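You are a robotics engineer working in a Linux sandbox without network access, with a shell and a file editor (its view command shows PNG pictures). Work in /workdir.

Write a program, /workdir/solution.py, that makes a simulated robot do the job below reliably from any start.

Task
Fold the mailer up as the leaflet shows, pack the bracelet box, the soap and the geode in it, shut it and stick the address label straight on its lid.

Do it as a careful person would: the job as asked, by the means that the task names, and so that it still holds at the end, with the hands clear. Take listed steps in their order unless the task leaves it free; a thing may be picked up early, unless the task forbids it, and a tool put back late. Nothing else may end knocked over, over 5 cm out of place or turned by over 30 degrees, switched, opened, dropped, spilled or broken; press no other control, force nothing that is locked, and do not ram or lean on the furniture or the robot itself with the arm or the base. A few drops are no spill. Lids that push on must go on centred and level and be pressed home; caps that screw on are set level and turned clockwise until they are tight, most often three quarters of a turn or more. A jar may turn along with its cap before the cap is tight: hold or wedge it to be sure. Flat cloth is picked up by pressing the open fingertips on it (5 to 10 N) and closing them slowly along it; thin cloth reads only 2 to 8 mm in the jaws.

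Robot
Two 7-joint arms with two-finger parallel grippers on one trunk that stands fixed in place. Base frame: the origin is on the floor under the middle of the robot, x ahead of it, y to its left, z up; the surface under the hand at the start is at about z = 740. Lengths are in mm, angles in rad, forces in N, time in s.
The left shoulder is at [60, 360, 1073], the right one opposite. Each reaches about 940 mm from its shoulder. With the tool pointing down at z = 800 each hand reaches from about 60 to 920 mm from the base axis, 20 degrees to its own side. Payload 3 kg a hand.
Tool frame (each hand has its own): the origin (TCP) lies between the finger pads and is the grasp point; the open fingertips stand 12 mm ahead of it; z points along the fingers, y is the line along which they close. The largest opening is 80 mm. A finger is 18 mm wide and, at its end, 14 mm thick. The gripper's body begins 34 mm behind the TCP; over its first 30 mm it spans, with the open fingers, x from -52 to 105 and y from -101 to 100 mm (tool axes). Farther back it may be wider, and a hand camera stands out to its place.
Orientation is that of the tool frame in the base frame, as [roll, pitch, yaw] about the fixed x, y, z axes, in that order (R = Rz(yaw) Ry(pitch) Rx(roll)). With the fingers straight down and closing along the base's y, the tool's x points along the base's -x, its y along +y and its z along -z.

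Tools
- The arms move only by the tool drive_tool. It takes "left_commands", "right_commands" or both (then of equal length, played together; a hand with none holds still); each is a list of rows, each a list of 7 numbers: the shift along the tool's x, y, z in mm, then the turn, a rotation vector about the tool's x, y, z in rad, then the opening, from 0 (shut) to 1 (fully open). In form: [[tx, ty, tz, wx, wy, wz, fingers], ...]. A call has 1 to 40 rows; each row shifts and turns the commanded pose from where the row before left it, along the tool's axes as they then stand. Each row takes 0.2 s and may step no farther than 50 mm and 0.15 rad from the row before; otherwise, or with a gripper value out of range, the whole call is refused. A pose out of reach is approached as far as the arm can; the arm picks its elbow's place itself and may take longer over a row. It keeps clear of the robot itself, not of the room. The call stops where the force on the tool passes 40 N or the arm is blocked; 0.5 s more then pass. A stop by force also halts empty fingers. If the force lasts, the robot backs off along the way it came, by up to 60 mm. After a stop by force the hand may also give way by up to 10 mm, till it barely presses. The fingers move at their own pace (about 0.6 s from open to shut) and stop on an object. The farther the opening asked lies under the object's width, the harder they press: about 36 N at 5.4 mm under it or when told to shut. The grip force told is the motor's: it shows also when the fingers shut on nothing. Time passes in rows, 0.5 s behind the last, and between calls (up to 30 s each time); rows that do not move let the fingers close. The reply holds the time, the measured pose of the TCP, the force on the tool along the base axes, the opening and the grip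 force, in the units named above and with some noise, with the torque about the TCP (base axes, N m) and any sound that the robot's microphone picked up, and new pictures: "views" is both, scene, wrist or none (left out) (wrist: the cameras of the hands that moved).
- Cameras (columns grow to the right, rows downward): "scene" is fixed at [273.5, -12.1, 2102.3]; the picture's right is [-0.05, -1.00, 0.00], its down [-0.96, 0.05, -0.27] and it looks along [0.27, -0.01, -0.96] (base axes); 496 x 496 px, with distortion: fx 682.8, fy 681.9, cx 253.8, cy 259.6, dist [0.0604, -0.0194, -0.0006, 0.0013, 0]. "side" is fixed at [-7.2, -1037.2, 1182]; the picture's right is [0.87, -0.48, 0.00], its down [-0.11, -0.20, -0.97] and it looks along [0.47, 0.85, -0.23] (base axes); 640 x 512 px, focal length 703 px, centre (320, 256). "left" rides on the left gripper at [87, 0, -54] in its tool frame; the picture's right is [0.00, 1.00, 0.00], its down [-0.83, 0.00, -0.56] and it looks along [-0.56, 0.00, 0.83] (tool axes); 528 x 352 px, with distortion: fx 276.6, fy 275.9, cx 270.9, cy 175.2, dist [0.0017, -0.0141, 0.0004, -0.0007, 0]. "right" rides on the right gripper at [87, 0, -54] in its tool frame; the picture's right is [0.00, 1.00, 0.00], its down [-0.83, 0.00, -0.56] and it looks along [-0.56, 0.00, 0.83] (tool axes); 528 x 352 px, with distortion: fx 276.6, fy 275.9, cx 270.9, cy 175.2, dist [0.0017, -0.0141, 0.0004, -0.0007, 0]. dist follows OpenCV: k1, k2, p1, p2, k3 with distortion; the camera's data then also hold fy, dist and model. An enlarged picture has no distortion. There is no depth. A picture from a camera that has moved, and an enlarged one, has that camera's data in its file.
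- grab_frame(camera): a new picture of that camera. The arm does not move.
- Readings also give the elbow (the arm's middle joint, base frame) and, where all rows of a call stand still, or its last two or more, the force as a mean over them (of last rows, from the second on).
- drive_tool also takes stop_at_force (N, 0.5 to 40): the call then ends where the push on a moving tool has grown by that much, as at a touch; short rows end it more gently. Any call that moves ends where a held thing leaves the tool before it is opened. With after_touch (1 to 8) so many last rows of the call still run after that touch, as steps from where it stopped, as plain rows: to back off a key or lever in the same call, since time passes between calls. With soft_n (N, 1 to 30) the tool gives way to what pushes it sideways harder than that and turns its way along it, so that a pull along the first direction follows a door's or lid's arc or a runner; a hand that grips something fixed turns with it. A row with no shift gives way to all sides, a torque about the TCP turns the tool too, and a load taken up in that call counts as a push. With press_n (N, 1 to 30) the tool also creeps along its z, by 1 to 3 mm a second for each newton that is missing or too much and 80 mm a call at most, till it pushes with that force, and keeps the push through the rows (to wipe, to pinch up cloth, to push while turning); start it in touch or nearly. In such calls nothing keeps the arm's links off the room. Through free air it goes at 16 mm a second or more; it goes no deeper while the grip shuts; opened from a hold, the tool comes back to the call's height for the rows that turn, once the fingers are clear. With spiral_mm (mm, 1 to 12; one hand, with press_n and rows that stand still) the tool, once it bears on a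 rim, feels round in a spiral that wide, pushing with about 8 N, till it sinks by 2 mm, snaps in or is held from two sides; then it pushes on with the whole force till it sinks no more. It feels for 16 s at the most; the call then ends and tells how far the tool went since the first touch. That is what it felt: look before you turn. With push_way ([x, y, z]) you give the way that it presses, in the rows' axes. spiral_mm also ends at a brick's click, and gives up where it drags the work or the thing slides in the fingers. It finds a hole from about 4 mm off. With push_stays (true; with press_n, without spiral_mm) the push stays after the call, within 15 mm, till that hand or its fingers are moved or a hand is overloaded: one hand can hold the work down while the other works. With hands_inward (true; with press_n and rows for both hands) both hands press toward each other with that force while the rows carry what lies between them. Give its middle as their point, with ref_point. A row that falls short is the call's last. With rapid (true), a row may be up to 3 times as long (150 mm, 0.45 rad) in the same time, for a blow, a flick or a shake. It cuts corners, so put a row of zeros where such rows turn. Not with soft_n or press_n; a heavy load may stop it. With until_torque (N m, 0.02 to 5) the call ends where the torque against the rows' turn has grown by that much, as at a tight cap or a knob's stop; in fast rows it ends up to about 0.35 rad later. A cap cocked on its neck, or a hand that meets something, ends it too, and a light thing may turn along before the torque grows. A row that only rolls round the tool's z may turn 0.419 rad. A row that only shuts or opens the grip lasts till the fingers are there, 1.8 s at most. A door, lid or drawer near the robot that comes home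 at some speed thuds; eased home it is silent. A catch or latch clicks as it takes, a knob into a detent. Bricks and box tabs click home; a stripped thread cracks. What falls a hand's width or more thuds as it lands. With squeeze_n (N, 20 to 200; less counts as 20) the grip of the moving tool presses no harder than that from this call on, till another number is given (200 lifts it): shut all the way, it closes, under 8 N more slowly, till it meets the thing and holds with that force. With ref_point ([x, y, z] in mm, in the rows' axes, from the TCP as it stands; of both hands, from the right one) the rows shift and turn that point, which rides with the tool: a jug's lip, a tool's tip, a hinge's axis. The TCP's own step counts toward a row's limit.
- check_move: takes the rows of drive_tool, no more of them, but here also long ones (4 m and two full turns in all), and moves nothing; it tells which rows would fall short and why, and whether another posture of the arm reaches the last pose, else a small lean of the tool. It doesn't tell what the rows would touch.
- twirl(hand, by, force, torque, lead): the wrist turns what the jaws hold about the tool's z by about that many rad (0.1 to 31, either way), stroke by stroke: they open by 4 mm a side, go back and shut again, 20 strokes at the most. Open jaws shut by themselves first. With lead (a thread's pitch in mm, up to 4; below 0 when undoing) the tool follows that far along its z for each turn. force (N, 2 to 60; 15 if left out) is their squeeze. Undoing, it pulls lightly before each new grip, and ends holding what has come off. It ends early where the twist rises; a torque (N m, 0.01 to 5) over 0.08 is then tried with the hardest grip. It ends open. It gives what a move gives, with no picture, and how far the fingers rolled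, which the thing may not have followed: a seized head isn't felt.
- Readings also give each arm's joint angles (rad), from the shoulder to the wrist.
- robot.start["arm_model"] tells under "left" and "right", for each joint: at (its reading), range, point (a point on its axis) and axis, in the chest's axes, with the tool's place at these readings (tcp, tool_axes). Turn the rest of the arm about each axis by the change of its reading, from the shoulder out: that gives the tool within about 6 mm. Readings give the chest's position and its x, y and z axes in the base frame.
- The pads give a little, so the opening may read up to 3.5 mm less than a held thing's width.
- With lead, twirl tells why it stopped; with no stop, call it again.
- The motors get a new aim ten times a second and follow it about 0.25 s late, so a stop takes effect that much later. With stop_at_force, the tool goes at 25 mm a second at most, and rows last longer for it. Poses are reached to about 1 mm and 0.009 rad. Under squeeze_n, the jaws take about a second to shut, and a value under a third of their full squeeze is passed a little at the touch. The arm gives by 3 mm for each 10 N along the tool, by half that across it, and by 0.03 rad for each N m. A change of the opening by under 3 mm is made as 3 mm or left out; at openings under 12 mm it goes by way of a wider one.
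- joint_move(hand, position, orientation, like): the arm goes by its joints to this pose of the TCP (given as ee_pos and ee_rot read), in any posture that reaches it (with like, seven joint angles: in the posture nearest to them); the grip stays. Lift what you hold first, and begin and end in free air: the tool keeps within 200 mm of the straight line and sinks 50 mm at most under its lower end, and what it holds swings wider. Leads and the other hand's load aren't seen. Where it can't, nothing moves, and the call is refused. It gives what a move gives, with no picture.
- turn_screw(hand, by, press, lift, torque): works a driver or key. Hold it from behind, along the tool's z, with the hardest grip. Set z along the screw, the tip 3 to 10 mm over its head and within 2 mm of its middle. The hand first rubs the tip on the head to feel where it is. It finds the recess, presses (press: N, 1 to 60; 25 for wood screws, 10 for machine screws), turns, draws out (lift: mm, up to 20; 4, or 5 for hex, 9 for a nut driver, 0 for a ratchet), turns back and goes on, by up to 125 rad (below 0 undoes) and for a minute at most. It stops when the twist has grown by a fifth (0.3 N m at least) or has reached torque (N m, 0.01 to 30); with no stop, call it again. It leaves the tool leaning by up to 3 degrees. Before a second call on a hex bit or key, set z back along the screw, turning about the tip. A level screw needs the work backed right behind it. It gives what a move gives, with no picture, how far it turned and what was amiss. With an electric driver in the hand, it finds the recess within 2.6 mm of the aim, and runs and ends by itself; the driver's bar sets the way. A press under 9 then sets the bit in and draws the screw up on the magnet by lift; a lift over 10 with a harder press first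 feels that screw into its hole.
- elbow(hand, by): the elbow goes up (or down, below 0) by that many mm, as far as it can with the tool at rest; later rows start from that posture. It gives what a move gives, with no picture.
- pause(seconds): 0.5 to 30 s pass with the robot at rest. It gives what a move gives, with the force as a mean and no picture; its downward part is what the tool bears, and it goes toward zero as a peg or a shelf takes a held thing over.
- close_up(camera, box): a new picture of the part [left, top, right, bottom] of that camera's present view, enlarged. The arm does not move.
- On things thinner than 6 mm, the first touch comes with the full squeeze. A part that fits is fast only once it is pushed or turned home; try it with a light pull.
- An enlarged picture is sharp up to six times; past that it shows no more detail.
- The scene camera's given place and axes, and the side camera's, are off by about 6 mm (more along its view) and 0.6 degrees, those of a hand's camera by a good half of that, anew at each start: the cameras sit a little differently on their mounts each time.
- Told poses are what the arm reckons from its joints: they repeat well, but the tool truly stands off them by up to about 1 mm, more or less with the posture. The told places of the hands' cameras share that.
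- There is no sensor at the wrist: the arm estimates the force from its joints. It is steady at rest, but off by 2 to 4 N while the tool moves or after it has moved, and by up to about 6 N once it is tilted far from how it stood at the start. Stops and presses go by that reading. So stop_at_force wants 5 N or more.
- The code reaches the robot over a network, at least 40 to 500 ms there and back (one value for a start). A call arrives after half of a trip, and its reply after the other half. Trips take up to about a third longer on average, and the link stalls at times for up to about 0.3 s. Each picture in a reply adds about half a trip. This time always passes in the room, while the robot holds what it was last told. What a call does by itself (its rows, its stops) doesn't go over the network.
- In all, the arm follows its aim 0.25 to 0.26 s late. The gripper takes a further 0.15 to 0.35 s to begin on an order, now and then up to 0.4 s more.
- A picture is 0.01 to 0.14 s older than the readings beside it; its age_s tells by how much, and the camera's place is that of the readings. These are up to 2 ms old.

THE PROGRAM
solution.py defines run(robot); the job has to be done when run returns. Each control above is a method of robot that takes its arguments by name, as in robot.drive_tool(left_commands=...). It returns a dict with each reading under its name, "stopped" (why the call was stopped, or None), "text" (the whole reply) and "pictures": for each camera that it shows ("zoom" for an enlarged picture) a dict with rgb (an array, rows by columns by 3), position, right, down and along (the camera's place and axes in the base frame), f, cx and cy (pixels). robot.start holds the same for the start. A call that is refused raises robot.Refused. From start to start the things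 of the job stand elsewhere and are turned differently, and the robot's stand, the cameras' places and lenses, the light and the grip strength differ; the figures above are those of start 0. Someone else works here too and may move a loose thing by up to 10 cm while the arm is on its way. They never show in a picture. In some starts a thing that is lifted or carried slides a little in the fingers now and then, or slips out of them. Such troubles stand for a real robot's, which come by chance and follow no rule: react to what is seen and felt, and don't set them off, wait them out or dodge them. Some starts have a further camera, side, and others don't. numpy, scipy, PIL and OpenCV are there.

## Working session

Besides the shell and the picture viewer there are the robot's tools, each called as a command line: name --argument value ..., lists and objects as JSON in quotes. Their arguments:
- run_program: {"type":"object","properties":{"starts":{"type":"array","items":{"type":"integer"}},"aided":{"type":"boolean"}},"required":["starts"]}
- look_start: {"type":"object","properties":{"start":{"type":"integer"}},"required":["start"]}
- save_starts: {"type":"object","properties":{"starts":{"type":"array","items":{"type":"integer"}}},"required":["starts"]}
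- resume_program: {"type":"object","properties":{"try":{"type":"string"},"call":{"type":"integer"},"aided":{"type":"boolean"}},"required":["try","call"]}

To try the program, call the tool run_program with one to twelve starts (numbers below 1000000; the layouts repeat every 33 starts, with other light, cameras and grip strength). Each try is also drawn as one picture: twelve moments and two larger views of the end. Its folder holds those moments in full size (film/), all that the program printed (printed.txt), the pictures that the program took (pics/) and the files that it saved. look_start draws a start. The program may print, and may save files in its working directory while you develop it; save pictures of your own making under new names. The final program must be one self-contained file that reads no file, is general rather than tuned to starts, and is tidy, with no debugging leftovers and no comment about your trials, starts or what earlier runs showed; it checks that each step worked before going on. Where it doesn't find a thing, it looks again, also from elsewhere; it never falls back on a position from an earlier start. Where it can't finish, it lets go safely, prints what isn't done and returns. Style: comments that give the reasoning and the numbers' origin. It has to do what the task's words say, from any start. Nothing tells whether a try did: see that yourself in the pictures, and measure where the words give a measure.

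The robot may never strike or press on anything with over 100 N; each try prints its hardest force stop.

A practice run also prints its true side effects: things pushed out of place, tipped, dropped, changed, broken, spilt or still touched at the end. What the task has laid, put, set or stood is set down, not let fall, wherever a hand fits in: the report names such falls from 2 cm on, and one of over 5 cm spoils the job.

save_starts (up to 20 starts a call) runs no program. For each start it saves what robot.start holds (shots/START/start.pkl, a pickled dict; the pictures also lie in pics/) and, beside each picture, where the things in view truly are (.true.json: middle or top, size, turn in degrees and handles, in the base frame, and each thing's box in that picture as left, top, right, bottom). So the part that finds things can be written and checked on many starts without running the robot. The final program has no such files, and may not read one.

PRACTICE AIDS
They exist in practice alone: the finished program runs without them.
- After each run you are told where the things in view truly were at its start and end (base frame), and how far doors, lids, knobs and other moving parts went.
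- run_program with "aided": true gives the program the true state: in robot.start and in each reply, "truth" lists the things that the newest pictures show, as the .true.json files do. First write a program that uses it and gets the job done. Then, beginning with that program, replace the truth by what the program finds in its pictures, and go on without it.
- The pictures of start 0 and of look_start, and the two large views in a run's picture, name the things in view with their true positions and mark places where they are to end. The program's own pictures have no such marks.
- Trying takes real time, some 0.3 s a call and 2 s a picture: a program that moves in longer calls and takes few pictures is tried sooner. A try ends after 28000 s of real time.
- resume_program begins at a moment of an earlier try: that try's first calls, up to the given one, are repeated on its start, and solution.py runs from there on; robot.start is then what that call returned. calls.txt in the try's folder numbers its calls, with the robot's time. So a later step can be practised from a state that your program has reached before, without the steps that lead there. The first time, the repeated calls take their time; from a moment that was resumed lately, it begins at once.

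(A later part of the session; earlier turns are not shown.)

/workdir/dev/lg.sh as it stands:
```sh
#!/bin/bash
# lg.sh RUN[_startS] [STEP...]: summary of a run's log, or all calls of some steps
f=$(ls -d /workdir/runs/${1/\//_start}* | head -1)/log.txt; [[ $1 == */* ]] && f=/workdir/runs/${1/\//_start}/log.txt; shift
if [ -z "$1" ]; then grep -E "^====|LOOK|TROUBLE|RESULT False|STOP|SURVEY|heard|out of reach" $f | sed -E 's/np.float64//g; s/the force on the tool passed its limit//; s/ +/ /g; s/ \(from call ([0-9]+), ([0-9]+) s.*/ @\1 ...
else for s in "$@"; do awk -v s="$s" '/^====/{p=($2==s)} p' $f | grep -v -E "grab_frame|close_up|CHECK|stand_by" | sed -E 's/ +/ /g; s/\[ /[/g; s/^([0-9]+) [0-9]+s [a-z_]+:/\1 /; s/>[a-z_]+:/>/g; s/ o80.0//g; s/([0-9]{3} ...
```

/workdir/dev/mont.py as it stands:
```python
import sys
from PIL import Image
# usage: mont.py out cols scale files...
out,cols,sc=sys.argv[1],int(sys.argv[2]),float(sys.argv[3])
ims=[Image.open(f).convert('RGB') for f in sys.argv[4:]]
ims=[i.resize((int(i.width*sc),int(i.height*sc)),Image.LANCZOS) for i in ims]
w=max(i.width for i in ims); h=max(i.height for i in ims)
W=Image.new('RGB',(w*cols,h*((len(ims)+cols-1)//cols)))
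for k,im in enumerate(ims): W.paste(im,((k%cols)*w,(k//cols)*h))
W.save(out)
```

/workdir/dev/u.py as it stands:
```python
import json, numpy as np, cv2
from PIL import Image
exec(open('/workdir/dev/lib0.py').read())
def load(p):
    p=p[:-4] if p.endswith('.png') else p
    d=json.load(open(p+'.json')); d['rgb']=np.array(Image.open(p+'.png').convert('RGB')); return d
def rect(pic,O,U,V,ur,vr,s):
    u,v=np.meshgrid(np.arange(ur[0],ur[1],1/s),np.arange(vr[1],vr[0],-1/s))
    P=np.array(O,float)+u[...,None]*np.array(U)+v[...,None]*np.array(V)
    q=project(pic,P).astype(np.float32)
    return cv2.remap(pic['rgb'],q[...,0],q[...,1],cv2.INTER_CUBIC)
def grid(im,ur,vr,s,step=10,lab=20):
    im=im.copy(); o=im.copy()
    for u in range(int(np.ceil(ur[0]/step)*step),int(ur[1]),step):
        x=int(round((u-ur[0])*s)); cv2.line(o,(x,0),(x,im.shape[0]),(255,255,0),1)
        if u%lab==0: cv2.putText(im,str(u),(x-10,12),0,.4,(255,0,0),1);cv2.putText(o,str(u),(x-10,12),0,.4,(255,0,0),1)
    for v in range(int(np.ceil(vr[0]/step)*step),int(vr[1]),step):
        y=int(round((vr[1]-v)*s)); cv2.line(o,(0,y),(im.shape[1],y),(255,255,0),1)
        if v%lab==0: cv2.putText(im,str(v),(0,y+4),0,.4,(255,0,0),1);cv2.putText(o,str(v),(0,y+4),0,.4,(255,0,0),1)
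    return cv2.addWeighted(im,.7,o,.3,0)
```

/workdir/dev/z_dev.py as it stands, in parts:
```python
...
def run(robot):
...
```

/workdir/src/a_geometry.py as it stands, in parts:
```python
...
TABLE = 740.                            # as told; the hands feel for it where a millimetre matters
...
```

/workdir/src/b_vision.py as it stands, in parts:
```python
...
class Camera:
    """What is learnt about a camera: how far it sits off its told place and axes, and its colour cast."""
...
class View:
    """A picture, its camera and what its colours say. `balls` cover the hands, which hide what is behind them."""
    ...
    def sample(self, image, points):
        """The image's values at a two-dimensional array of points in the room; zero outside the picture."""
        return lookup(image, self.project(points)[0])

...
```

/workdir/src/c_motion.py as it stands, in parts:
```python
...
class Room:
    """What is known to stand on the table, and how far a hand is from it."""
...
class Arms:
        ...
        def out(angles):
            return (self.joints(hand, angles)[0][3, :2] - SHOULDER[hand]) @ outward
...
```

run_program --starts '[11,18,0,4,14]' --aided true

```text
start 11: the program ran to its end; ended at 1108 s after 667 calls; force stops 2, the hardest at 40 N; side effects: none; picture: runs/083_start11/film.png
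truly, at the start (base frame, mm): mailer middle [619.0, -86.0, 742.0], turned -68.0 degrees; bracelet box middle [567.0, 256.0, 749.0], turned 58.0 degrees; mailer inside top [623.0, -84.0, 743.0], turned -68.0 degrees; soap middle [716.0, 211.0, 749.0], turned -117.0 degrees; geode middle [792.0, 308.0, 749.0], turned 87.0 degrees; address label middle [495.0, -317.0, 815.0], turned -96.0 degrees; label feeder middle [555.0, -323.0, 777.0], turned -96.0 degrees; mailer right front ear middle [586.0, -222.0, 742.0], turned to -0.0 degrees (shut 90.0, open 0.0); mailer front wall middle [542.0, -117.0, 742.0], turned to -0.0 degrees (shut 90.0, open 0.0); mailer right outer wall middle [665.0, -199.0, 742.0], turned to -0.0 degrees (shut 90.0, open 0.0); mailer right wall top middle [677.0, -229.0, 742.0], turned to -0.0 degrees (shut 90.0, open 0.0); mailer right inner wall middle [689.0, -258.0, 742.0], turned to -0.0 degrees (shut 90.0, open 0.0); mailer left inner wall middle [549.0, 87.0, 742.0], turned to -0.0 degrees (shut 90.0, open 0.0); mailer left back ear middle [652.0, 50.0, 742.0], turned to -0.0 degrees (shut 90.0, open 0.0); mailer left lid wing middle [733.0, 72.0, 742.0], turned to -0.0 degrees (shut 90.0, open 0.0); mailer left front ear middle [501.0, -11.0, 742.0], turned to -0.0 degrees (shut 90.0, open 0.0)
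truly, at the end (base frame, mm): mailer middle [580.0, 62.0, 741.0], turned -89.0 degrees; bracelet box middle [579.0, 105.0, 752.0], turned 91.0 degrees; mailer inside top [584.0, 62.0, 743.0], turned -89.0 degrees; soap middle [608.0, 40.0, 752.0], turned -179.0 degrees; geode middle [562.0, 36.0, 752.0], turned -8.0 degrees; address label middle [582.0, 46.0, 799.0], turned -89.0 degrees; mailer left wall top middle [579.0, 152.0, 799.0], turned to 93.5 degrees (shut 90.0, open 0.0); mailer right wall top middle [581.0, -28.0, 800.0], turned to 88.5 degrees (shut 90.0, open 0.0); mailer left front ear middle [548.0, 152.0, 769.0], turned to 89.5 degrees (shut 90.0, open 0.0); mailer left lid wing middle [579.0, 144.0, 776.0], turned to 89.6 degrees (shut 90.0, open 0.0); mailer right front ear middle [550.0, -28.0, 769.0], turned to 89.5 degrees (shut 90.0, open 0.0); mailer left outer wall middle [578.0, 156.0, 771.0], turned to 89.5 degrees (shut 90.0, open 0.0); mailer right lid wing middle [582.0, -20.0, 776.0], turned to 88.9 degrees (shut 90.0, open 0.0); mailer right outer wall middle [581.0, -31.0, 771.0], turned to 89.5 degrees (shut 90.0, open 0.0); mailer left inner wall middle [579.0, 148.0, 771.0], turned to 85.8 degrees (shut 90.0, open 0.0); mailer right inner wall middle [581.0, -24.0, 771.0], turned to 90.8 degrees (shut 90.0, open 0.0)
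truly, parts that move: mailer right front ear turns from 90 (shut) to 0 (open) degrees: -0 at the start, -4.1 to 142.7 on the way, 89.5 at the end; mailer front wall turns from 90 (shut) to 0 (open) degrees: -0 at the start, -0 to 136.7 on the way, 89.3 at the end; mailer right outer wall turns from 90 (shut) to 0 (open) degrees: -0 at the start, -0 to 90.4 on the way, 89.5 at the end; mailer right wall top turns from 90 (shut) to 0 (open) degrees: -0 at the start, -0.2 to 98.4 on the way, 88.5 at the end; mailer right inner wall turns from 90 (shut) to 0 (open) degrees: -0 at the start, -0 to 105.8 on the way, 90.8 at the end; mailer left inner wall turns from 90 (shut) to 0 (open) degrees: -0 at the start, -0 to 106.3 on the way, 85.8 at the end; mailer left back ear turns from 90 (shut) to 0 (open) degrees: -0 at the start, -0 to 142 on the way, 89.5 at the end; mailer left lid wing turns from 90 (shut) to 0 (open) degrees: -0 at the start, -5.2 to 153 on the way, 89.6 at the end
fold the front wall: stopped in row 4 (left hand): the force on the tool passed its limit at 40 N (the readings are from after the stop); the commanded pose is now the measured one
roll the left wall: stopped in row 1 (right hand): the force on the tool passed its limit at 40 N (the readings are from after the stop); the commanded pose is now the measured one
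ALL DONE
667 calls, 1108 s, real 1368 s

start 18: the program ran to its end; ended at 1256 s after 730 calls; force stops 1, the hardest at 40 N; side effects: none; picture: runs/083_start18/film.png
truly, at the start (base frame, mm): mailer middle [635.0, 41.0, 742.0], turned -174.0 degrees; bracelet box middle [666.0, 255.0, 749.0], turned -143.0 degrees; mailer inside top [635.0, 37.0, 743.0], turned -174.0 degrees; soap middle [494.0, 209.0, 749.0], turned -116.0 degrees; geode middle [771.0, 269.0, 749.0], turned 66.0 degrees; address label middle [558.0, -315.0, 815.0], turned -90.0 degrees; label feeder middle [618.0, -315.0, 777.0], turned -90.0 degrees; mailer right lid wing middle [548.0, -133.0, 742.0], turned to -0.0 degrees (shut 90.0, open 0.0); mailer tuck flap middle [658.0, -200.0, 741.0], turned to 0.0 degrees (shut 90.0, open 0.0); mailer lid middle [651.0, -122.0, 742.0], turned to 0.0 degrees (shut 90.0, open 0.0); mailer right back ear middle [530.0, -51.0, 742.0], turned to -0.0 degrees (shut 90.0, open 0.0); mailer back wall middle [643.0, -42.0, 742.0], turned to -0.0 degrees (shut 90.0, open 0.0); mailer left lid wing middle [754.0, -113.0, 742.0], turned to -0.0 degrees (shut 90.0, open 0.0); mailer right outer wall middle [513.0, 29.0, 742.0], turned to -0.0 degrees (shut 90.0, open 0.0); mailer right wall top middle [481.0, 26.0, 742.0], turned to -0.0 degrees (shut 90.0, open 0.0); mailer left back ear middle [756.0, -29.0, 742.0], turned to -0.0 degrees (shut 90.0, open 0.0)
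truly, at the end (base frame, mm): mailer middle [531.0, 86.0, 741.0], turned -90.0 degrees; bracelet box middle [533.0, 130.0, 752.0], turned -90.0 degrees; mailer inside top [535.0, 86.0, 743.0], turned -90.0 degrees; soap middle [560.0, 64.0, 752.0], turned -180.0 degrees; geode middle [514.0, 60.0, 752.0], turned -8.0 degrees; address label middle [532.0, 72.0, 799.0], turned -89.0 degrees; mailer right wall top middle [531.0, -4.0, 800.0], turned to 88.4 degrees (shut 90.0, open 0.0); mailer left wall top middle [531.0, 177.0, 799.0], turned to 93.1 degrees (shut 90.0, open 0.0); mailer left front ear middle [501.0, 177.0, 769.0], turned to 89.5 degrees (shut 90.0, open 0.0); mailer right front ear middle [501.0, -4.0, 769.0], turned to 89.5 degrees (shut 90.0, open 0.0); mailer left lid wing middle [532.0, 169.0, 776.0], turned to 88.9 degrees (shut 90.0, open 0.0); mailer right lid wing middle [532.0, 4.0, 776.0], turned to 88.9 degrees (shut 90.0, open 0.0); mailer left outer wall middle [531.0, 180.0, 771.0], turned to 89.5 degrees (shut 90.0, open 0.0); mailer right outer wall middle [531.0, -7.0, 771.0], turned to 89.5 degrees (shut 90.0, open 0.0); mailer right inner wall middle [531.0, 0.0, 771.0], turned to 90.9 degrees (shut 90.0, open 0.0); mailer left inner wall middle [531.0, 173.0, 771.0], turned to 86.2 degrees (shut 90.0, open 0.0)
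truly, parts that move: mailer right lid wing turns from 90 (shut) to 0 (open) degrees: -0 at the start, -0 to 147.7 on the way, 88.9 at the end; mailer tuck flap turns from 90 (shut) to 0 (open) degrees: 0 at the start, 0 to 144.1 on the way, 88.2 at the end; mailer lid turns from 90 (shut) to 0 (open) degrees: 0 at the start, -52.2 to 91.5 on the way, 91 at the end; mailer right back ear turns from 90 (shut) to 0 (open) degrees: -0 at the start, -3.8 to 138.2 on the way, 89.5 at the end; mailer back wall turns from 90 (shut) to 0 (open) degrees: -0 at the start, -0 to 136.6 on the way, 91.2 at the end; mailer left lid wing turns from 90 (shut) to 0 (open) degrees: -0 at the start, -5.1 to 152.1 on the way, 88.9 at the end; mailer right outer wall turns from 90 (shut) to 0 (open) degrees: -0 at the start, -0 to 90.4 on the way, 89.5 at the end; mailer right wall top turns from 90 (shut) to 0 (open) degrees: -0 at the start, -0.3 to 98.7 on the way, 88.4 at the end
fold the front wall: stopped in row 9 (left hand): the force on the tool passed its limit at 40 N (the readings are from after the stop); the commanded pose is now the measured one
shut the lid: not right yet
ALL DONE
730 calls, 1255 s, real 1511 s

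start 0: the program ran to its end; ended at 475 s after 301 calls; force stops 1, the hardest at 41 N; side effects: none; picture: runs/083_start0/film.png
truly, at the start (base frame, mm): mailer middle [581.0, -15.0, 741.0], turned -92.0 degrees; bracelet box middle [807.0, 230.0, 749.0], turned -89.0 degrees; mailer inside top [585.0, -15.0, 743.0], turned -92.0 degrees; soap middle [740.0, 326.0, 749.0], turned 148.0 degrees; geode middle [561.0, 294.0, 749.0], turned -91.0 degrees; address label middle [613.0, -336.0, 815.0], turned -92.0 degrees; mailer right back ear middle [659.0, -131.0, 741.0], turned to 0.0 degrees (shut 90.0, open 0.0); mailer right inner wall middle [575.0, -202.0, 741.0], turned to 0.0 degrees (shut 90.0, open 0.0); mailer right wall top middle [576.0, -170.0, 741.0], turned to 0.0 degrees (shut 90.0, open 0.0); label feeder middle [673.0, -338.0, 777.0], turned -92.0 degrees; mailer right outer wall middle [577.0, -138.0, 741.0], turned to -0.0 degrees (shut 90.0, open 0.0); mailer right lid wing middle [743.0, -124.0, 741.0], turned to 0.0 degrees (shut 90.0, open 0.0); mailer left inner wall middle [587.0, 171.0, 741.0], turned to 0.0 degrees (shut 90.0, open 0.0); mailer right front ear middle [496.0, -126.0, 741.0], turned to -0.0 degrees (shut 90.0, open 0.0); mailer left wall top middle [586.0, 140.0, 741.0], turned to 0.0 degrees (shut 90.0, open 0.0); mailer back wall middle [665.0, -18.0, 741.0], turned to -0.0 degrees (shut 90.0, open 0.0)
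truly, at the end (base frame, mm): mailer middle [536.0, 86.0, 742.0], turned -91.0 degrees; bracelet box middle [791.0, 490.0, 749.0], turned -89.0 degrees; mailer inside top [540.0, 86.0, 743.0], turned -91.0 degrees; soap middle [754.0, 362.0, 749.0], turned -1.0 degrees; geode middle [671.0, 451.0, 749.0], turned 169.0 degrees; address label middle [613.0, -336.0, 815.0], turned -92.0 degrees; mailer right front ear middle [491.0, -20.0, 772.0], turned to 47.1 degrees (shut 90.0, open 0.0); mailer left front ear middle [478.0, 200.0, 768.0], turned to -1.1 degrees (shut 90.0, open 0.0); mailer left wall top middle [539.0, 240.0, 742.0], turned to -0.1 degrees (shut 90.0, open 0.0); mailer left outer wall middle [539.0, 208.0, 742.0], turned to 0.0 degrees (shut 90.0, open 0.0); mailer left inner wall middle [540.0, 272.0, 742.0], turned to 0.1 degrees (shut 90.0, open 0.0); mailer right wall top middle [534.0, -69.0, 742.0], turned to -0.0 degrees (shut 90.0, open 0.0); mailer right outer wall middle [534.0, -37.0, 742.0], turned to 0.0 degrees (shut 90.0, open 0.0); mailer right inner wall middle [533.0, -101.0, 742.0], turned to -0.0 degrees (shut 90.0, open 0.0); mailer left back ear middle [603.0, 198.0, 767.0], turned to 0.1 degrees (shut 90.0, open 0.0); mailer right back ear middle [578.0, -10.0, 776.0], turned to 78.5 degrees (shut 90.0, open 0.0)
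truly, parts that move: mailer right back ear turns from 90 (shut) to 0 (open) degrees: 0 at the start, 0 to 136.4 on the way, 78.5 at the end; mailer right inner wall turns from 90 (shut) to 0 (open) degrees: 0 at the start, 0 to 0 on the way, -0 at the end; mailer right wall top turns from 90 (shut) to 0 (open) degrees: 0 at the start, 0 to 0 on the way, -0 at the end; mailer right outer wall turns from 90 (shut) to 0 (open) degrees: -0 at the start, -0 to 0.2 on the way, 0 at the end; mailer right lid wing turns from 90 (shut) to 0 (open) degrees: 0 at the start, 0 to 0.1 on the way, 0.1 at the end; mailer left inner wall turns from 90 (shut) to 0 (open) degrees: 0 at the start, -0.1 to 0.4 on the way, 0.1 at the end; mailer right front ear turns from 90 (shut) to 0 (open) degrees: -0 at the start, -3.7 to 89.4 on the way, 47.1 at the end; mailer left wall top turns from 90 (shut) to 0 (open) degrees: 0 at the start, -0.4 to 0.1 on the way, -0.1 at the end
fold the front wall: stopped in row 4 (left hand): the force on the tool passed its limit at 41 N (the readings are from after the stop); the commanded pose is now the measured one
fold the right ears: a hand did not reach its place
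fold the right ears: a hand did not reach its place
fold the right ears: no clear way for the right hand
fold the right ears: a hand did not reach its place
fold the right ears: no clear way for the right hand
fold the right ears: a hand did not reach its place
fold the right ears: no clear way for the right hand
fold the right ears: a hand did not reach its place
FAILED at 7 fold the right ears
301 calls, 475 s, real 582 s

start 4: the program ran to its end; ended at 1360 s after 745 calls; force stops 3, the hardest at 103 N; side effects: none; picture: runs/083_start4/film.png
truly, at the start (base frame, mm): mailer middle [425.0, 66.0, 742.0], turned -63.0 degrees; bracelet box middle [429.0, 374.0, 749.0], turned -98.0 degrees; mailer inside top [429.0, 68.0, 743.0], turned -63.0 degrees; soap middle [588.0, 177.0, 752.0], turned -74.0 degrees; geode middle [702.0, 224.0, 749.0], turned 25.0 degrees; address label middle [394.0, -357.0, 815.0], turned -80.0 degrees; mailer right inner wall middle [511.0, -99.0, 742.0], turned to -0.0 degrees (shut 90.0, open 0.0); mailer right wall top middle [497.0, -71.0, 742.0], turned to -0.0 degrees (shut 90.0, open 0.0); mailer right outer wall middle [482.0, -43.0, 742.0], turned to -0.0 degrees (shut 90.0, open 0.0); mailer right back ear middle [550.0, 3.0, 741.0], turned to 0.0 degrees (shut 90.0, open 0.0); leaflet middle [810.0, -45.0, 873.0], turned -85.0 degrees; mailer right front ear middle [405.0, -72.0, 742.0], turned to -0.0 degrees (shut 90.0, open 0.0); mailer right lid wing middle [619.0, 51.0, 741.0], turned to 0.0 degrees (shut 90.0, open 0.0); label feeder middle [453.0, -347.0, 777.0], turned -80.0 degrees; mailer back wall middle [499.0, 104.0, 741.0], turned to -0.0 degrees (shut 90.0, open 0.0);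 mailer left lid wing middle [524.0, 234.0, 741.0], turned to 0.0 degrees (shut 90.0, open 0.0)
truly, at the end (base frame, mm): mailer middle [486.0, 86.0, 741.0], turned -84.0 degrees; bracelet box middle [482.0, 128.0, 752.0], turned -85.0 degrees; mailer inside top [490.0, 87.0, 743.0], turned -84.0 degrees; soap middle [516.0, 67.0, 752.0], turned -174.0 degrees; geode middle [470.0, 60.0, 752.0], turned -6.0 degrees; address label middle [371.0, -375.0, 740.0], turned -80.0 degrees; mailer left wall top middle [477.0, 176.0, 799.0], turned to 93.6 degrees (shut 90.0, open 0.0); mailer right wall top middle [495.0, -4.0, 800.0], turned to 89.7 degrees (shut 90.0, open 0.0); mailer left lid wing middle [479.0, 168.0, 776.0], turned to 88.9 degrees (shut 90.0, open 0.0); mailer left outer wall middle [477.0, 179.0, 771.0], turned to 89.5 degrees (shut 90.0, open 0.0); mailer right front ear middle [465.0, -7.0, 769.0], turned to 89.5 degrees (shut 90.0, open 0.0); mailer left front ear middle [447.0, 173.0, 769.0], turned to 89.5 degrees (shut 90.0, open 0.0); mailer right lid wing middle [495.0, 4.0, 776.0], turned to 88.9 degrees (shut 90.0, open 0.0); mailer left inner wall middle [478.0, 172.0, 771.0], turned to 85.7 degrees (shut 90.0, open 0.0); mailer right outer wall middle [496.0, -7.0, 771.0], turned to 89.5 degrees (shut 90.0, open 0.0); mailer right inner wall middle [495.0, 0.0, 771.0], turned to 89.5 degrees (shut 90.0, open 0.0)
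truly, parts that move: mailer right inner wall turns from 90 (shut) to 0 (open) degrees: -0 at the start, -0 to 110.1 on the way, 89.5 at the end; mailer right wall top turns from 90 (shut) to 0 (open) degrees: -0 at the start, -0.3 to 97.9 on the way, 89.7 at the end; mailer right outer wall turns from 90 (shut) to 0 (open) degrees: -0 at the start, -0.5 to 90.4 on the way, 89.5 at the end; mailer right back ear turns from 90 (shut) to 0 (open) degrees: 0 at the start, -2.5 to 139.1 on the way, 89.5 at the end; mailer right front ear turns from 90 (shut) to 0 (open) degrees: -0 at the start, -4.2 to 145.2 on the way, 89.5 at the end; mailer right lid wing turns from 90 (shut) to 0 (open) degrees: 0 at the start, 0 to 150.2 on the way, 88.9 at the end; mailer back wall turns from 90 (shut) to 0 (open) degrees: -0 at the start, -0 to 135.7 on the way, 91.1 at the end; mailer left lid wing turns from 90 (shut) to 0 (open) degrees: 0 at the start, -5.1 to 150.3 on the way, 88.9 at the end
clear the ground: the thing slipped out of the fingers
clear the ground: stopped in row 9 (left hand): the force on the tool passed its limit at 40 N (the readings are from after the stop); the commanded pose is now the measured one
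clear the ground: stopped in row 5 (left hand): the force on the tool passed its limit at 103 N (the readings are from after the stop); the commanded pose is now the measured one
smooth the label down: not right yet
smooth the label down: not right yet
FAILED at 24 smooth the label down
745 calls, 1358 s, real 1584 s

start 14: the program ran to its end; ended at 490 s after 317 calls; force stops 0; side effects: none; picture: runs/083_start14/film.png
truly, at the start (base frame, mm): mailer middle [532.0, 33.0, 741.0], turned -125.0 degrees; bracelet box middle [426.0, 318.0, 749.0], turned -32.0 degrees; mailer inside top [535.0, 31.0, 743.0], turned -125.0 degrees; soap middle [699.0, 266.0, 749.0], turned 179.0 degrees; geode middle [547.0, 364.0, 749.0], turned -111.0 degrees; address label middle [412.0, -292.0, 815.0], turned -77.0 degrees; mailer right back ear middle [533.0, -106.0, 741.0], turned to 0.0 degrees (shut 90.0, open 0.0); mailer right outer wall middle [461.0, -67.0, 741.0], turned to -0.0 degrees (shut 90.0, open 0.0); mailer right wall top middle [442.0, -93.0, 741.0], turned to 0.0 degrees (shut 90.0, open 0.0); mailer right inner wall middle [424.0, -119.0, 741.0], turned to 0.0 degrees (shut 90.0, open 0.0); mailer back wall middle [600.0, -15.0, 741.0], turned to -0.0 degrees (shut 90.0, open 0.0); mailer right lid wing middle [607.0, -146.0, 741.0], turned to 0.0 degrees (shut 90.0, open 0.0); mailer right front ear middle [400.0, -12.0, 741.0], turned to -0.0 degrees (shut 90.0, open 0.0); label feeder middle [470.0, -278.0, 777.0], turned -77.0 degrees; mailer lid middle [666.0, -62.0, 741.0], turned to -0.0 degrees (shut 90.0, open 0.0); mailer left front ear middle [531.0, 173.0, 741.0], turned to -0.0 degrees (shut 90.0, open 0.0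)
truly, at the end (base frame, mm): mailer middle [481.0, 217.0, 742.0], turned -88.0 degrees; bracelet box middle [588.0, 590.0, 749.0], turned -90.0 degrees; mailer inside top [485.0, 217.0, 743.0], turned -88.0 degrees; soap middle [751.0, 403.0, 749.0], turned 179.0 degrees; geode middle [638.0, 463.0, 749.0], turned -157.0 degrees; address label middle [412.0, -292.0, 815.0], turned -77.0 degrees; mailer right front ear middle [438.0, 105.0, 771.0], turned to 30.5 degrees (shut 90.0, open 0.0); mailer right wall top middle [487.0, 63.0, 742.0], turned to -0.0 degrees (shut 90.0, open 0.0); mailer left wall top middle [475.0, 372.0, 742.0], turned to -0.1 degrees (shut 90.0, open 0.0); mailer left inner wall middle [474.0, 404.0, 742.0], turned to 0.2 degrees (shut 90.0, open 0.0); mailer left front ear middle [417.0, 329.0, 769.0], turned to -1.0 degrees (shut 90.0, open 0.0); mailer right outer wall middle [486.0, 95.0, 742.0], turned to 0.1 degrees (shut 90.0, open 0.0); mailer right inner wall middle [488.0, 31.0, 742.0], turned to -0.0 degrees (shut 90.0, open 0.0); mailer left outer wall middle [476.0, 340.0, 742.0], turned to 0.0 degrees (shut 90.0, open 0.0); mailer left back ear middle [541.0, 333.0, 767.0], turned to -0.1 degrees (shut 90.0, open 0.0); mailer right back ear middle [527.0, 125.0, 776.0], turned to 80.6 degrees (shut 90.0, open 0.0)
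truly, parts that move: mailer right back ear turns from 90 (shut) to 0 (open) degrees: 0 at the start, -0.1 to 138 on the way, 80.6 at the end; mailer right outer wall turns from 90 (shut) to 0 (open) degrees: -0 at the start, -0 to 0.5 on the way, 0.1 at the end; mailer right wall top turns from 90 (shut) to 0 (open) degrees: 0 at the start, 0 to 0 on the way, -0 at the end; mailer right inner wall turns from 90 (shut) to 0 (open) degrees: 0 at the start, 0 to 0 on the way, -0 at the end; mailer back wall turns from 90 (shut) to 0 (open) degrees: -0 at the start, -0 to 134.2 on the way, 77.2 at the end; mailer right lid wing turns from 90 (shut) to 0 (open) degrees: 0 at the start, 0 to 0 on the way, 0 at the end; mailer right front ear turns from 90 (shut) to 0 (open) degrees: -0 at the start, -3.9 to 60.5 on the way, 30.5 at the end; mailer lid turns from 90 (shut) to 0 (open) degrees: -0 at the start, -40.2 to 11.2 on the way, -18.5 at the end
fold the right ears: a hand did not reach its place
fold the right ears: a hand did not reach its place
fold the right ears: no clear way for the right hand
fold the right ears: a hand did not reach its place
fold the right ears: no clear way for the right hand
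fold the right ears: no clear way for the right hand
fold the right ears: no clear way for the right hand
fold the right ears: no clear way for the right hand
FAILED at 7 fold the right ears
317 calls, 488 s, real 574 s
```

```bash
cd /workdir; W=330 dev/lg.sh 083/0 7 | head -40; W=330 dev/lg.sh 083/14 7 | sed -n 8,24p
```

```text
==== 7 fold the right ears (from call 220, 382 s, real 462 s)
222 1599>1477 travel 13 |l [525 238 782.3] F[2 1 1] o79.6 e116
223 1599>1478 land 3 |l [525 239 759.7] F[1 0 -1] o79.6
224 1599>1478 land 11 |l [524 239 755.4] F[-2 1 28] e118
226 1605 travel 16 |r [617 -98.2 782.5] F[-1 0 0] o0.0 e-55
227 1605 travel joint_move |r [617 -98.5 783.2] F[-3 -1 0] o0.0 e-1
228 1605 travel joint_move |r [617 -98.6 782.8] F[0 -1 -1] o0.0 e50
229 1605 travel joint_move |r [617 -98.2 782.9] F[-2 0 0] o0.0 e103
230 1606 move 3 |r [618 -74. 783.] F[-1 -1 0] o0.0
231 1608 move 22 |r [541 -12.8 773 ] F[1 -1 -1] o0.0 e-44
232 1609 pause pause |l [524 239 755.4] F[-2 2 28] e118 |r [541 -12.8 773 ] F[1 0 -1] o0.0 e-44
233 1610 move 10 |r [552 -65.2 781.8] F[-1 0 -2] o0.0 e36
234 1611 move 8 |r [552 -104 841.8] F[1 0 0] o0.0 e68
236 1605 travel 17 |r [445 -70.9 809.1] F[0 1 -2] o0.0 e97
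237 1606 move 4 |r [445 -69.6 769.6] F[1 0 -1] o0.0
238 1608 move 18 |r [505 -48.3 769.2] F[-1 -3 0] o0.0 e88 right hand out of reach, approached as far as the arm can: row 12 (row 12: joint 5, 6 at its end (1 is at the shoulder); short by 7.0 mm and 0.017 rad)
 TROUBLE a hand did not reach its place
239 1954 withdraw pause |l [524 239 755.4] F[0 1 27] e118 |r [505 -48.4 769.2] F[0 -3 0] o0.0 e88
240 1954 withdraw 11 |l [522 240 799.7] F[-1 -1 0] o79.6 e109
241 1954 withdraw 11 |r [503 -54.2 791.8] F[0 -1 -1] o0.0 e88 right hand out of reach, approached as far as the arm can: row 6 (row 6: joint 5, 6 at its end (1 is at the shoulder); short by 6.0 mm and 0.017 rad)
243 1599>1477 travel 2 |l [525 238 782.9] F[0 1 0] o79.6
244 1599>1478 land 3 |l [525 238 759.6] F[0 0 0] o79.6
245 1599>1478 land 11 |l [524 238 755.4] F[0 1 28] o79.6 e117
246 1612>1487>1484 move 4 |l [525 238 756.6] F[0 1 0] o79.6
247 1612>1488 move 3 |l [525 239 782.5] F[0 1 -1] o79.6
 TROUBLE no clear way for the right hand
259 1954 withdraw pause |l [525 239 782.4] F[0 1 -1] o79.6 e113 |r [503 -54. 791.8] F[0 -1 0] o0.0 e87
260 1954 withdraw 11 |l [525 239 837.5] F[1 -1 -1] o79.6 e97
261 1954 withdraw 11 |r [501 -58.6 810.1] F[0 1 0] o0.0 e89 right hand out of reach, approached as far as the arm can: row 5 (row 5: joint 5, 6 at its end (1 is at the shoulder); short by 6.0 mm and 0.017 rad)
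263 1599>1477 travel 5 |l [525 238 783.2] F[0 0 1] o79.6
264 1599>1478 land 3 |l [525 238 759 ] F[0 -1 1] o79.6
265 1599>1478 land 11 |l [525 239 755.4] F[0 2 28] o79.6 e118
266 1612>1487>1484 move 4 |l [525 239 756.7] F[1 0 1] o79.6
267 1612>1488 move 3 |l [525 239 781.9] F[0 0 -1] o79.6
 TROUBLE no clear way for the right hand
279 1954 withdraw pause |l [525 239 781.8] F[0 0 -2] o79.6 e115 |r [501 -58.7 810.1] F[0 1 0] o0.0 e89
280 1954 withdraw 11 |l [525 239 837.1] F[1 0 1] o79.6 e98
281 1954 withdraw 11 |r [498 -63.5 827.7] F[-1 -1 -1] o0.0 e89 right hand out of reach, approached as far as the arm can: row 5 (row 5: joint 5, 6 at its end (1 is at the shoulder); short by 6.0 mm and 0.017 rad)
283 1599>1477 travel 5 |l [525 238 782.9] F[1 0 -1] o79.6
284 1599>1478 land 3 |l [524 238 759 ] F[-1 1 -1] o79.6
224 1605 travel joint_move |r [563 41.4 783.2] F[0 -2 0] o0.0 e52
225 1605 travel joint_move |r [562 41.7 782.5] F[0 0 0] o0.0 e98
226 1606 move 3 |r [564 66.2 783.1] F[-1 -1 1] o0.0
227 1608 move 22 |r [487 129 773.5] F[-1 0 2] o0.0 e-33
228 1609 pause pause |l [469 380 755 ] F[0 2 35] o79.6 e159 |r [487 129 773.5] F[-1 0 1] o0.0 e-33
229 1610 move 10 |r [498 75.5 782.7] F[-1 1 2] o0.0 e-2
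230 1611 move 8 |r [499 36.4 842.6] F[1 4 2] o0.0 e26
232 1605 travel 17 |r [392 69.6 809.9] F[0 0 2] o0.0 e38
233 1606 move 5 |r [390 70.4 769.6] F[1 -1 3] o0.0
234 1608 move 18 |r [439 76.3 769.2] F[0 -1 1] o0.0 e60 right hand out of reach, approached as far as the arm can: row 8 (row 8: joint 5, 6 at its end (1 is at the shoulder); short by 6.0 mm and 0.017 rad)
 TROUBLE a hand did not reach its place
235 1954 withdraw pause |l [469 380 755 ] F[0 2 35] o79.6 e159 |r [439 76.3 769 ] F[0 -1 1] o0.0 e60
236 1954 withdraw 11 |l [466 379 798.9] F[0 -1 -2] o79.9 e139
237 1954 withdraw 11 |r [437 69.4 797.4] F[0 0 -1] o0.0 e64 right hand out of reach, approached as far as the arm can: row 7 (row 7: joint 5, 6 at its end (1 is at the shoulder); short by 6.0 mm and 0.017 rad)
239 1599>1477 travel 2 |l [469 379 783.3] F[-1 -2 1] o79.9
240 1599>1478 land 3 |l [469 379 759 ] F[-3 1 2] o79.9
241 1599>1478 land 11 |l [468 379 755.2] F[2 3 34] o79.9 e158
```

```bash
cd /workdir && W=220 dev/lg.sh 083/4 1 | grep -v joint_move | head -70
```

```text
==== 1 clear the ground (from call 34, 37 s, real 37 s)
36 1391>1327 travel 12 |l [430 374 861.8] F[2 -1 0] o80.1 e113
 GOOD bracelet box (array([432.4, 374.1]), 82) ([429.0, 374.0, 749.0], -98.0, 0)
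39 1391>1339 travel 4 |l [432 374 795.8] F[0 -1 0] o80.1
40 1391>1340 move 7 |l [432 373 761.1] F[1 1 -1] o80.1 e138
41 1391>1341 grip 1 |l [432 373 761.1] F[1 2 -1] o54.6
42 1391>1347 move 5 |l [432 374 808.5] F[0 -1 -1] o42.7 STOP stopped in row 5 (left hand): the held thing left the tool; the commanded pose is now the 
 TROUBLE the thing slipped out of the fingers
43 1954 withdraw pause |l [432 374 808.5] F[1 0 -2] o7.3 e108 |r [435 -123 1048.4] F[0 0 1] o80.1 e-109f
 LOOK x=425 y=66 yaw=-63 [0.2s 1.00]
50 1387>1314>1246 travel 13 |l [429 330 1071.8] F[1 -2 -1] o79.9 e160 |r [428 -329 1073.2] F[-1 0 0] o80.1 e-155f
 GOOD bracelet box None ([429.0, 374.0, 749.0], -98.0, 0)
55 1391>1327 travel 7 |l [431 374 861.3] F[1 0 -2] o79.9 e73
 GOOD bracelet box (array([432.4, 373.5]), 82) ([429.0, 374.0, 749.0], -98.0, 0)
58 1391>1339 travel 4 |l [431 372 796.4] F[-1 -1 0] o79.9
59 1391>1340 move 8 |l [432 374 760.8] F[-1 1 -1] o79.9 e98
60 1391>1341 grip 1 |l [432 374 760.9] F[0 1 -1] o54.3
61 1391>1347 move 5 |l [432 373 811.7] F[0 0 -2] o54.3
63 1392>1377 travel 11 |l [364 480 800.8] F[0 0 -1] o54.3 e54
 GOOD bracelet box None ([361.0, 480.0, 790.0], -90.0, 0)
65 1392>1379>1363 move 8 |l [365 480 763.2] F[0 0 0] o54.3 e79
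66 1392>1379>1368 grip 1 |l [365 480 762.8] F[0 0 0] o62.5
67 1392>1379>1369 move 4 |l [365 480 801.2] F[0 0 -1] o62.5
69 1391>1327 travel 22 |l [700 223 864.3] F[0 1 -1] o80.1 e132
 GOOD geode (array([702 , 224.5]), 38) ([702.0, 224.0, 749.0], 25.0, 0)
72 1391>1339 travel 7 |l [701 223 795.5] F[-1 -1 0] o70.0 e137
73 1391>1340 move 7 |l [702 225 761 ] F[-1 -1 -1] o70.0 e137
74 1391>1341 grip 1 |l [702 225 761.4] F[0 -2 0] o47.1
75 1391>1347 move 5 |l [702 225 811.1] F[-1 1 -2] o47.1
77 1392>1377 travel 16 |l [720 253 808.5] F[0 0 -1] o47.1 e137 STOP stopped in row 9 (left hand): the force on the tool passed its limit at 40 N (the readings
 TROUBLE stopped in row 9 (left hand): the force on the tool passed its limit at 40 N (the readings are from after the stop); the commanded pose is now the measured one
78 1954 withdraw pause |l [720 253 808.7] F[0 0 -1] o47.1 e137 |r [428 -329 1072.7] F[1 1 0] o80.1 e-155f
80 1956>1377 travel 9 |l [727 263 808.6] F[-2 0 -1] o47.1 e137 STOP stopped in row 5 (left hand): the force on the tool passed its limit at 103 N (the reading
82 1387>1314>1246 travel 15 |l [431 329 1072.7] F[1 -2 -2] o80.1 e-189f |r [430 -329 1072.2] F[0 1 -1] o80.1 e-152f
 GOOD geode None ([738.0, 271.0, 749.0], 7.0, 0)
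87 1391>1327 travel 10 |l [586 177 860.5] F[0 0 -1] o80.1 e-169f
 GOOD soap None ([588.0, 177.0, 752.0], -74.0, 0)
93 1391>1330>1314>1246 travel 10 |l [430 330 1072.1] F[0 -2 -2] o80.1 e149 |r [430 -330 1071.9] F[0 1 0] o80.1 e-153f
 GOOD soap None ([588.0, 177.0, 752.0], -74.0, 0)
98 1391>1327 travel 10 |l [589 176 861.7] F[0 0 -2] o80.1 e-93f
 GOOD soap None ([588.0, 177.0, 752.0], -74.0, 0)
103 1391>1330>1314>1246 travel 10 |l [429 330 1072.4] F[2 2 -2] o80.1 e144 |r [429 -330 1071.6] F[-1 1 1] o80.1 e-153f
 GOOD soap None ([588.0, 177.0, 752.0], -74.0, 0)
108 1391>1327 travel 9 |l [589 177 890.7] F[0 0 -1] o80.1 e-74f
 GOOD soap (array([590.8, 178.4]), -74) ([588.0, 177.0, 752.0], -74.0, 0)
112 1391>1339 travel 6 |l [590 178 796.2] F[0 1 -1] o65.6 e-103f
114 1391>1340 move 8 |l [590 177 761 ] F[0 0 1] o65.6 e-120f
115 1391>1341 grip 1 |l [590 177 761.1] F[0 0 1] o43.3
116 1391>1347 move 5 |l [590 178 811 ] F[0 0 -2] o43.3
118 1392>1377 travel 40 |l [649 351 802.8] F[0 -2 -2] o43.3 e-138f
119 1392>1377 travel 3 |l [655 364 802.5] F[0 -2 -1] o43.3
 GOOD soap None ([655.0, 368.0, 793.0], 180.0, 0)
123 1392>1379>1363 move 9 |l [654 364 762.3] F[0 -1 -1] o43.3 e-150f
124 1392>1379>1368 grip 1 |l [654 364 762.4] F[0 -1 0] o51.5
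125 1392>1379>1369 move 5 |l [655 364 802.5] F[1 -1 -1] o51.5
 LOOK x=425 y=66 yaw=-63 [0.2s 1.00]
 RESULT True
```

```bash
cd /workdir && python3 -c "
import pickle,numpy as np
np.set_printoptions(precision=2,suppress=True,linewidth=200)
m=pickle.load(open('shots/0/start.pkl','rb'))['arm_model']['right']
for k,v in m.items(): print(k,np.array(v).tolist())
"; sed -n 1,200p dev/geo.py | grep -n -A32 "def ik\|def fk" | head -70; python3 dev/mont.py /tmp/m.png 2 1 shots/4/pics/*scene.png shots/4/pics/*left.png
```

```text
at [0.21642, 0.22113, 0.07522, 1.9258, -0.01955, 0.99623, 0.30037]
range [[-2.86234, 2.86234], [-1.72788, 1.72788], [-2.86234, 2.86234], [0.10472, 3.03687], [-2.86234, 2.86234], [-0.57596, 3.12414], [-3.64774, 2.07694]]
point [[60.0, -360.0, 0.0], [60.0, -360.0, 0.0], [127.7, -345.1, 308.3], [204.8, -321.8, 290.3], [555.9, -214.8, 150.5], [555.9, -214.8, 150.5], [639.8, -188.7, 43.4]]
axis [[0.0, 0.0, 1.0], [-0.2147, 0.9767, 0.0], [0.2142, 0.0471, 0.9756], [-0.2857, 0.9582, 0.0165], [0.8014, 0.2483, -0.5442], [-0.2959, 0.9552, 0.0002], [-0.0009, -0.0001, -1.0]]
slides [False, False, False, False, False, False, False]
tcp [639.7, -188.7, -56.6]
tool_axes [[-1.0, 0.0001, 0.0009], [0.0001, 1.0, -0.0001], [-0.0009, -0.0001, -1.0]]
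72:def fk(h,q):
73-    m=AM[h]; M=T([0,0,1073.2],np.eye(3)); pts=[]; ax=[]
74-    for i in range(7):
75-        p=np.array(m['point'][i]); a=np.array(m['axis'][i]); pts.append(ap(M,p)); ax.append(M[:3,:3]@a)
76-        R=Rot.from_rotvec(a*(q[i]-m['at'][i])).as_matrix(); M=M@T(p-R@p,R)
77-    return M@T(m['tcp'],np.array(m['tool_axes']).T),np.array(pts),np.array(ax)
78:def ik(h,H,q=None,n=150):
79-    m=AM[h]; q=np.array(m['at'] if q is None else q); lo,hi=np.array(m['range']).T
80-    for i in range(n):
81-        M,p,a=fk(h,q); e=np.r_[(H[:3,3]-M[:3,3])/300,Rot.from_matrix(H[:3,:3]@M[:3,:3].T).as_rotvec()]
82-        if np.linalg.norm(e)<1e-3 and i>5: break
83-        J=np.r_[np.cross(a,M[:3,3]-p).T/300,a.T]; Ji=J.T@np.linalg.inv(J@J.T+1e-3*np.eye(6))
84-        c=(q-(lo+hi)/2)/((hi-lo)/2); dq=Ji@e-(np.eye(7)-Ji@J)@(c**5)*0.3
85-        q=np.clip(q+dq*min(1,.25/np.abs(dq).max()),lo,hi)
86-    return q,np.linalg.norm(e)*300
87-def draw(A,hands,views=((0,2),(1,2),(0,1)),s=1.0,size=(520,380),c=(0,40,110)):
88-    F=frames(A); ims=[]
89-    for i,j in views:
90-        im=np.full((size[1],size[0],3),255,np.uint8)
91-        px=lambda p:np.c_[(p[:,i]-c[i])*s+size[0]/2,size[1]/2-(p[:,j]-c[j])*s].astype(np.int32)
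92-        if j==2: y=int(size[1]/2+c[2]*s); cv2.line(im,(0,y),(size[0],y),(150,100,50),1)
93-        for n in PAN: cv2.polylines(im,[px(ap(F[n],np.c_[PAN[n][3],np.full(len(PAN[n][3]),1.5)]))],True,(0,140,140),2)
94-        for (H,o),col in zip(hands,((200,0,0),(0,0,200))):
95-            for p in hand_pts(H,o).values(): cv2.polylines(im,[cv2.convexHull(px(p))],True,col,1)
96-        ims.append(im)
97-    return np.hstack(ims)
```

View /tmp/m.png

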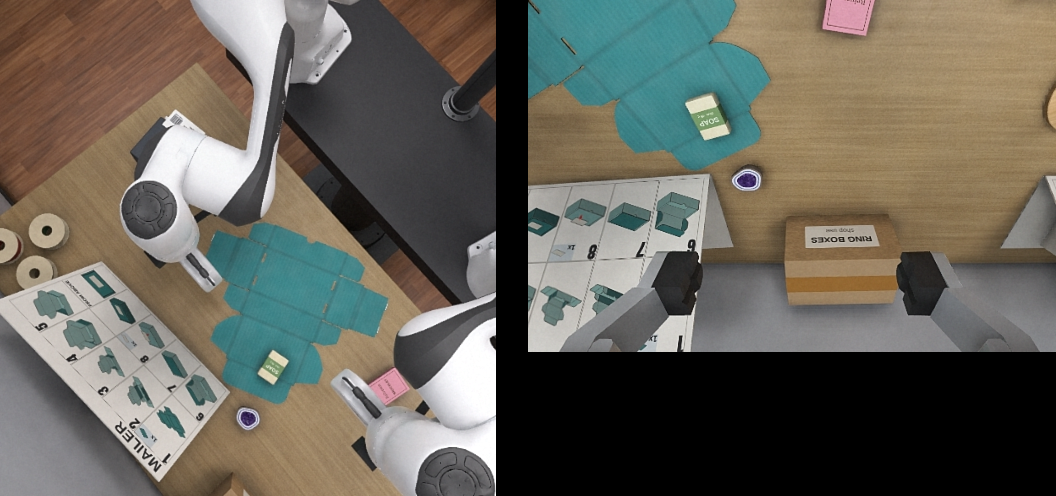

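```bash
cd /workdir && cat >> dev/tv.py <<'E'
def runviews(run,count=99):
    """survey views of a run (first pictures), with the final calibration"""
    d='/workdir/runs/'+run.replace('/','_start'); st=pickle.load(open(d+'/state_1.pkl','rb')); cams={}
    for n,c in st['cameras'].items(): cams[n]=Camera(n); cams[n].__dict__.update(c)
    fs=sorted((p for p in glob.glob(f"{d}/pics/*.png") if '/000_' not in p),key=lambda p:int(p.split('/')[-1].split('_')[0]))[:count]; out=[]
    for f in fs:
        j=json.load(open(f[:-4]+'.json')); j['rgb']=np.array(Image.open(f).convert('RGB')); n=f[:-4].split('_')[-1].replace('zoom','scene')
        v=View(j,cams[n],np.zeros((1,4))); v.rgb=j['rgb']; out.append(v)
    return out,st
def topdown(v,z=TABLE):
    g=Room.GRID.copy(); g[...,2]=z
    return v.sample(v.rgb,g).astype(np.uint8)[::-1,::-1]
E
python3 -c "
exec(open('dev/tv.py').read())
vs,st=runviews('083/4',14)
hid=np.unpackbits(st['room']['clutter'])[:305*305].reshape(305,305)[::-1,::-1]
ims=[np.dstack([255-hid*200]*3).astype(np.uint8)]+[topdown(v) for v in vs]
for im in ims:
    im[:]=np.ascontiguousarray(im)
ims=[np.ascontiguousarray(i) for i in ims]
for im in ims: cv2.circle(im,(int((760-263)/5),int((1410-727)/5)),20,(255,0,0),1)
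ims=[i[60:260,20:285] for i in ims]
Image.fromarray(np.vstack([np.hstack(ims[k*5:k*5+5]) for k in range(3)])).save('/tmp/m.png')
print(st['room']['edge'])
"; python3 - <<'E'
import json,glob
names={}
for s in range(20):
    d={}
    for f in glob.glob(f'/workdir/shots/{s}/pics/*.true.json'):
        j=json.load(open(f))
        for t in (j if isinstance(j,list) else j['things']): d[t['name']]=t
    print(s,[(n,[round(c) for c in t.get('centre',t.get('top'))],t.get('yaw'),t.get('size')) for n,t in d.items() if not n.startswith('mailer') and n not in('soap','geode','bracelet box','address label','label feeder')])
E
```

```text
250.0
0 []
1 []
2 [('candle cup', [572, 656, 754], 90.0, [36.0, 36.0, 28.0])]
3 []
4 [('leaflet', [810, -45, 873], -85.0, [420.0, 193.0, 265.0])]
5 []
6 []
7 []
8 []
9 []
10 [('red candle', [619, 704, 774], -90.0, [18.0, 18.0, 68.0])]
11 []
12 [('red candle', [519, 554, 774], -90.0, [18.0, 18.0, 68.0])]
13 []
14 []
15 []
16 []
17 [('candle cup', [572, 656, 754], 90.0, [36.0, 36.0, 28.0])]
18 []
19 []
```

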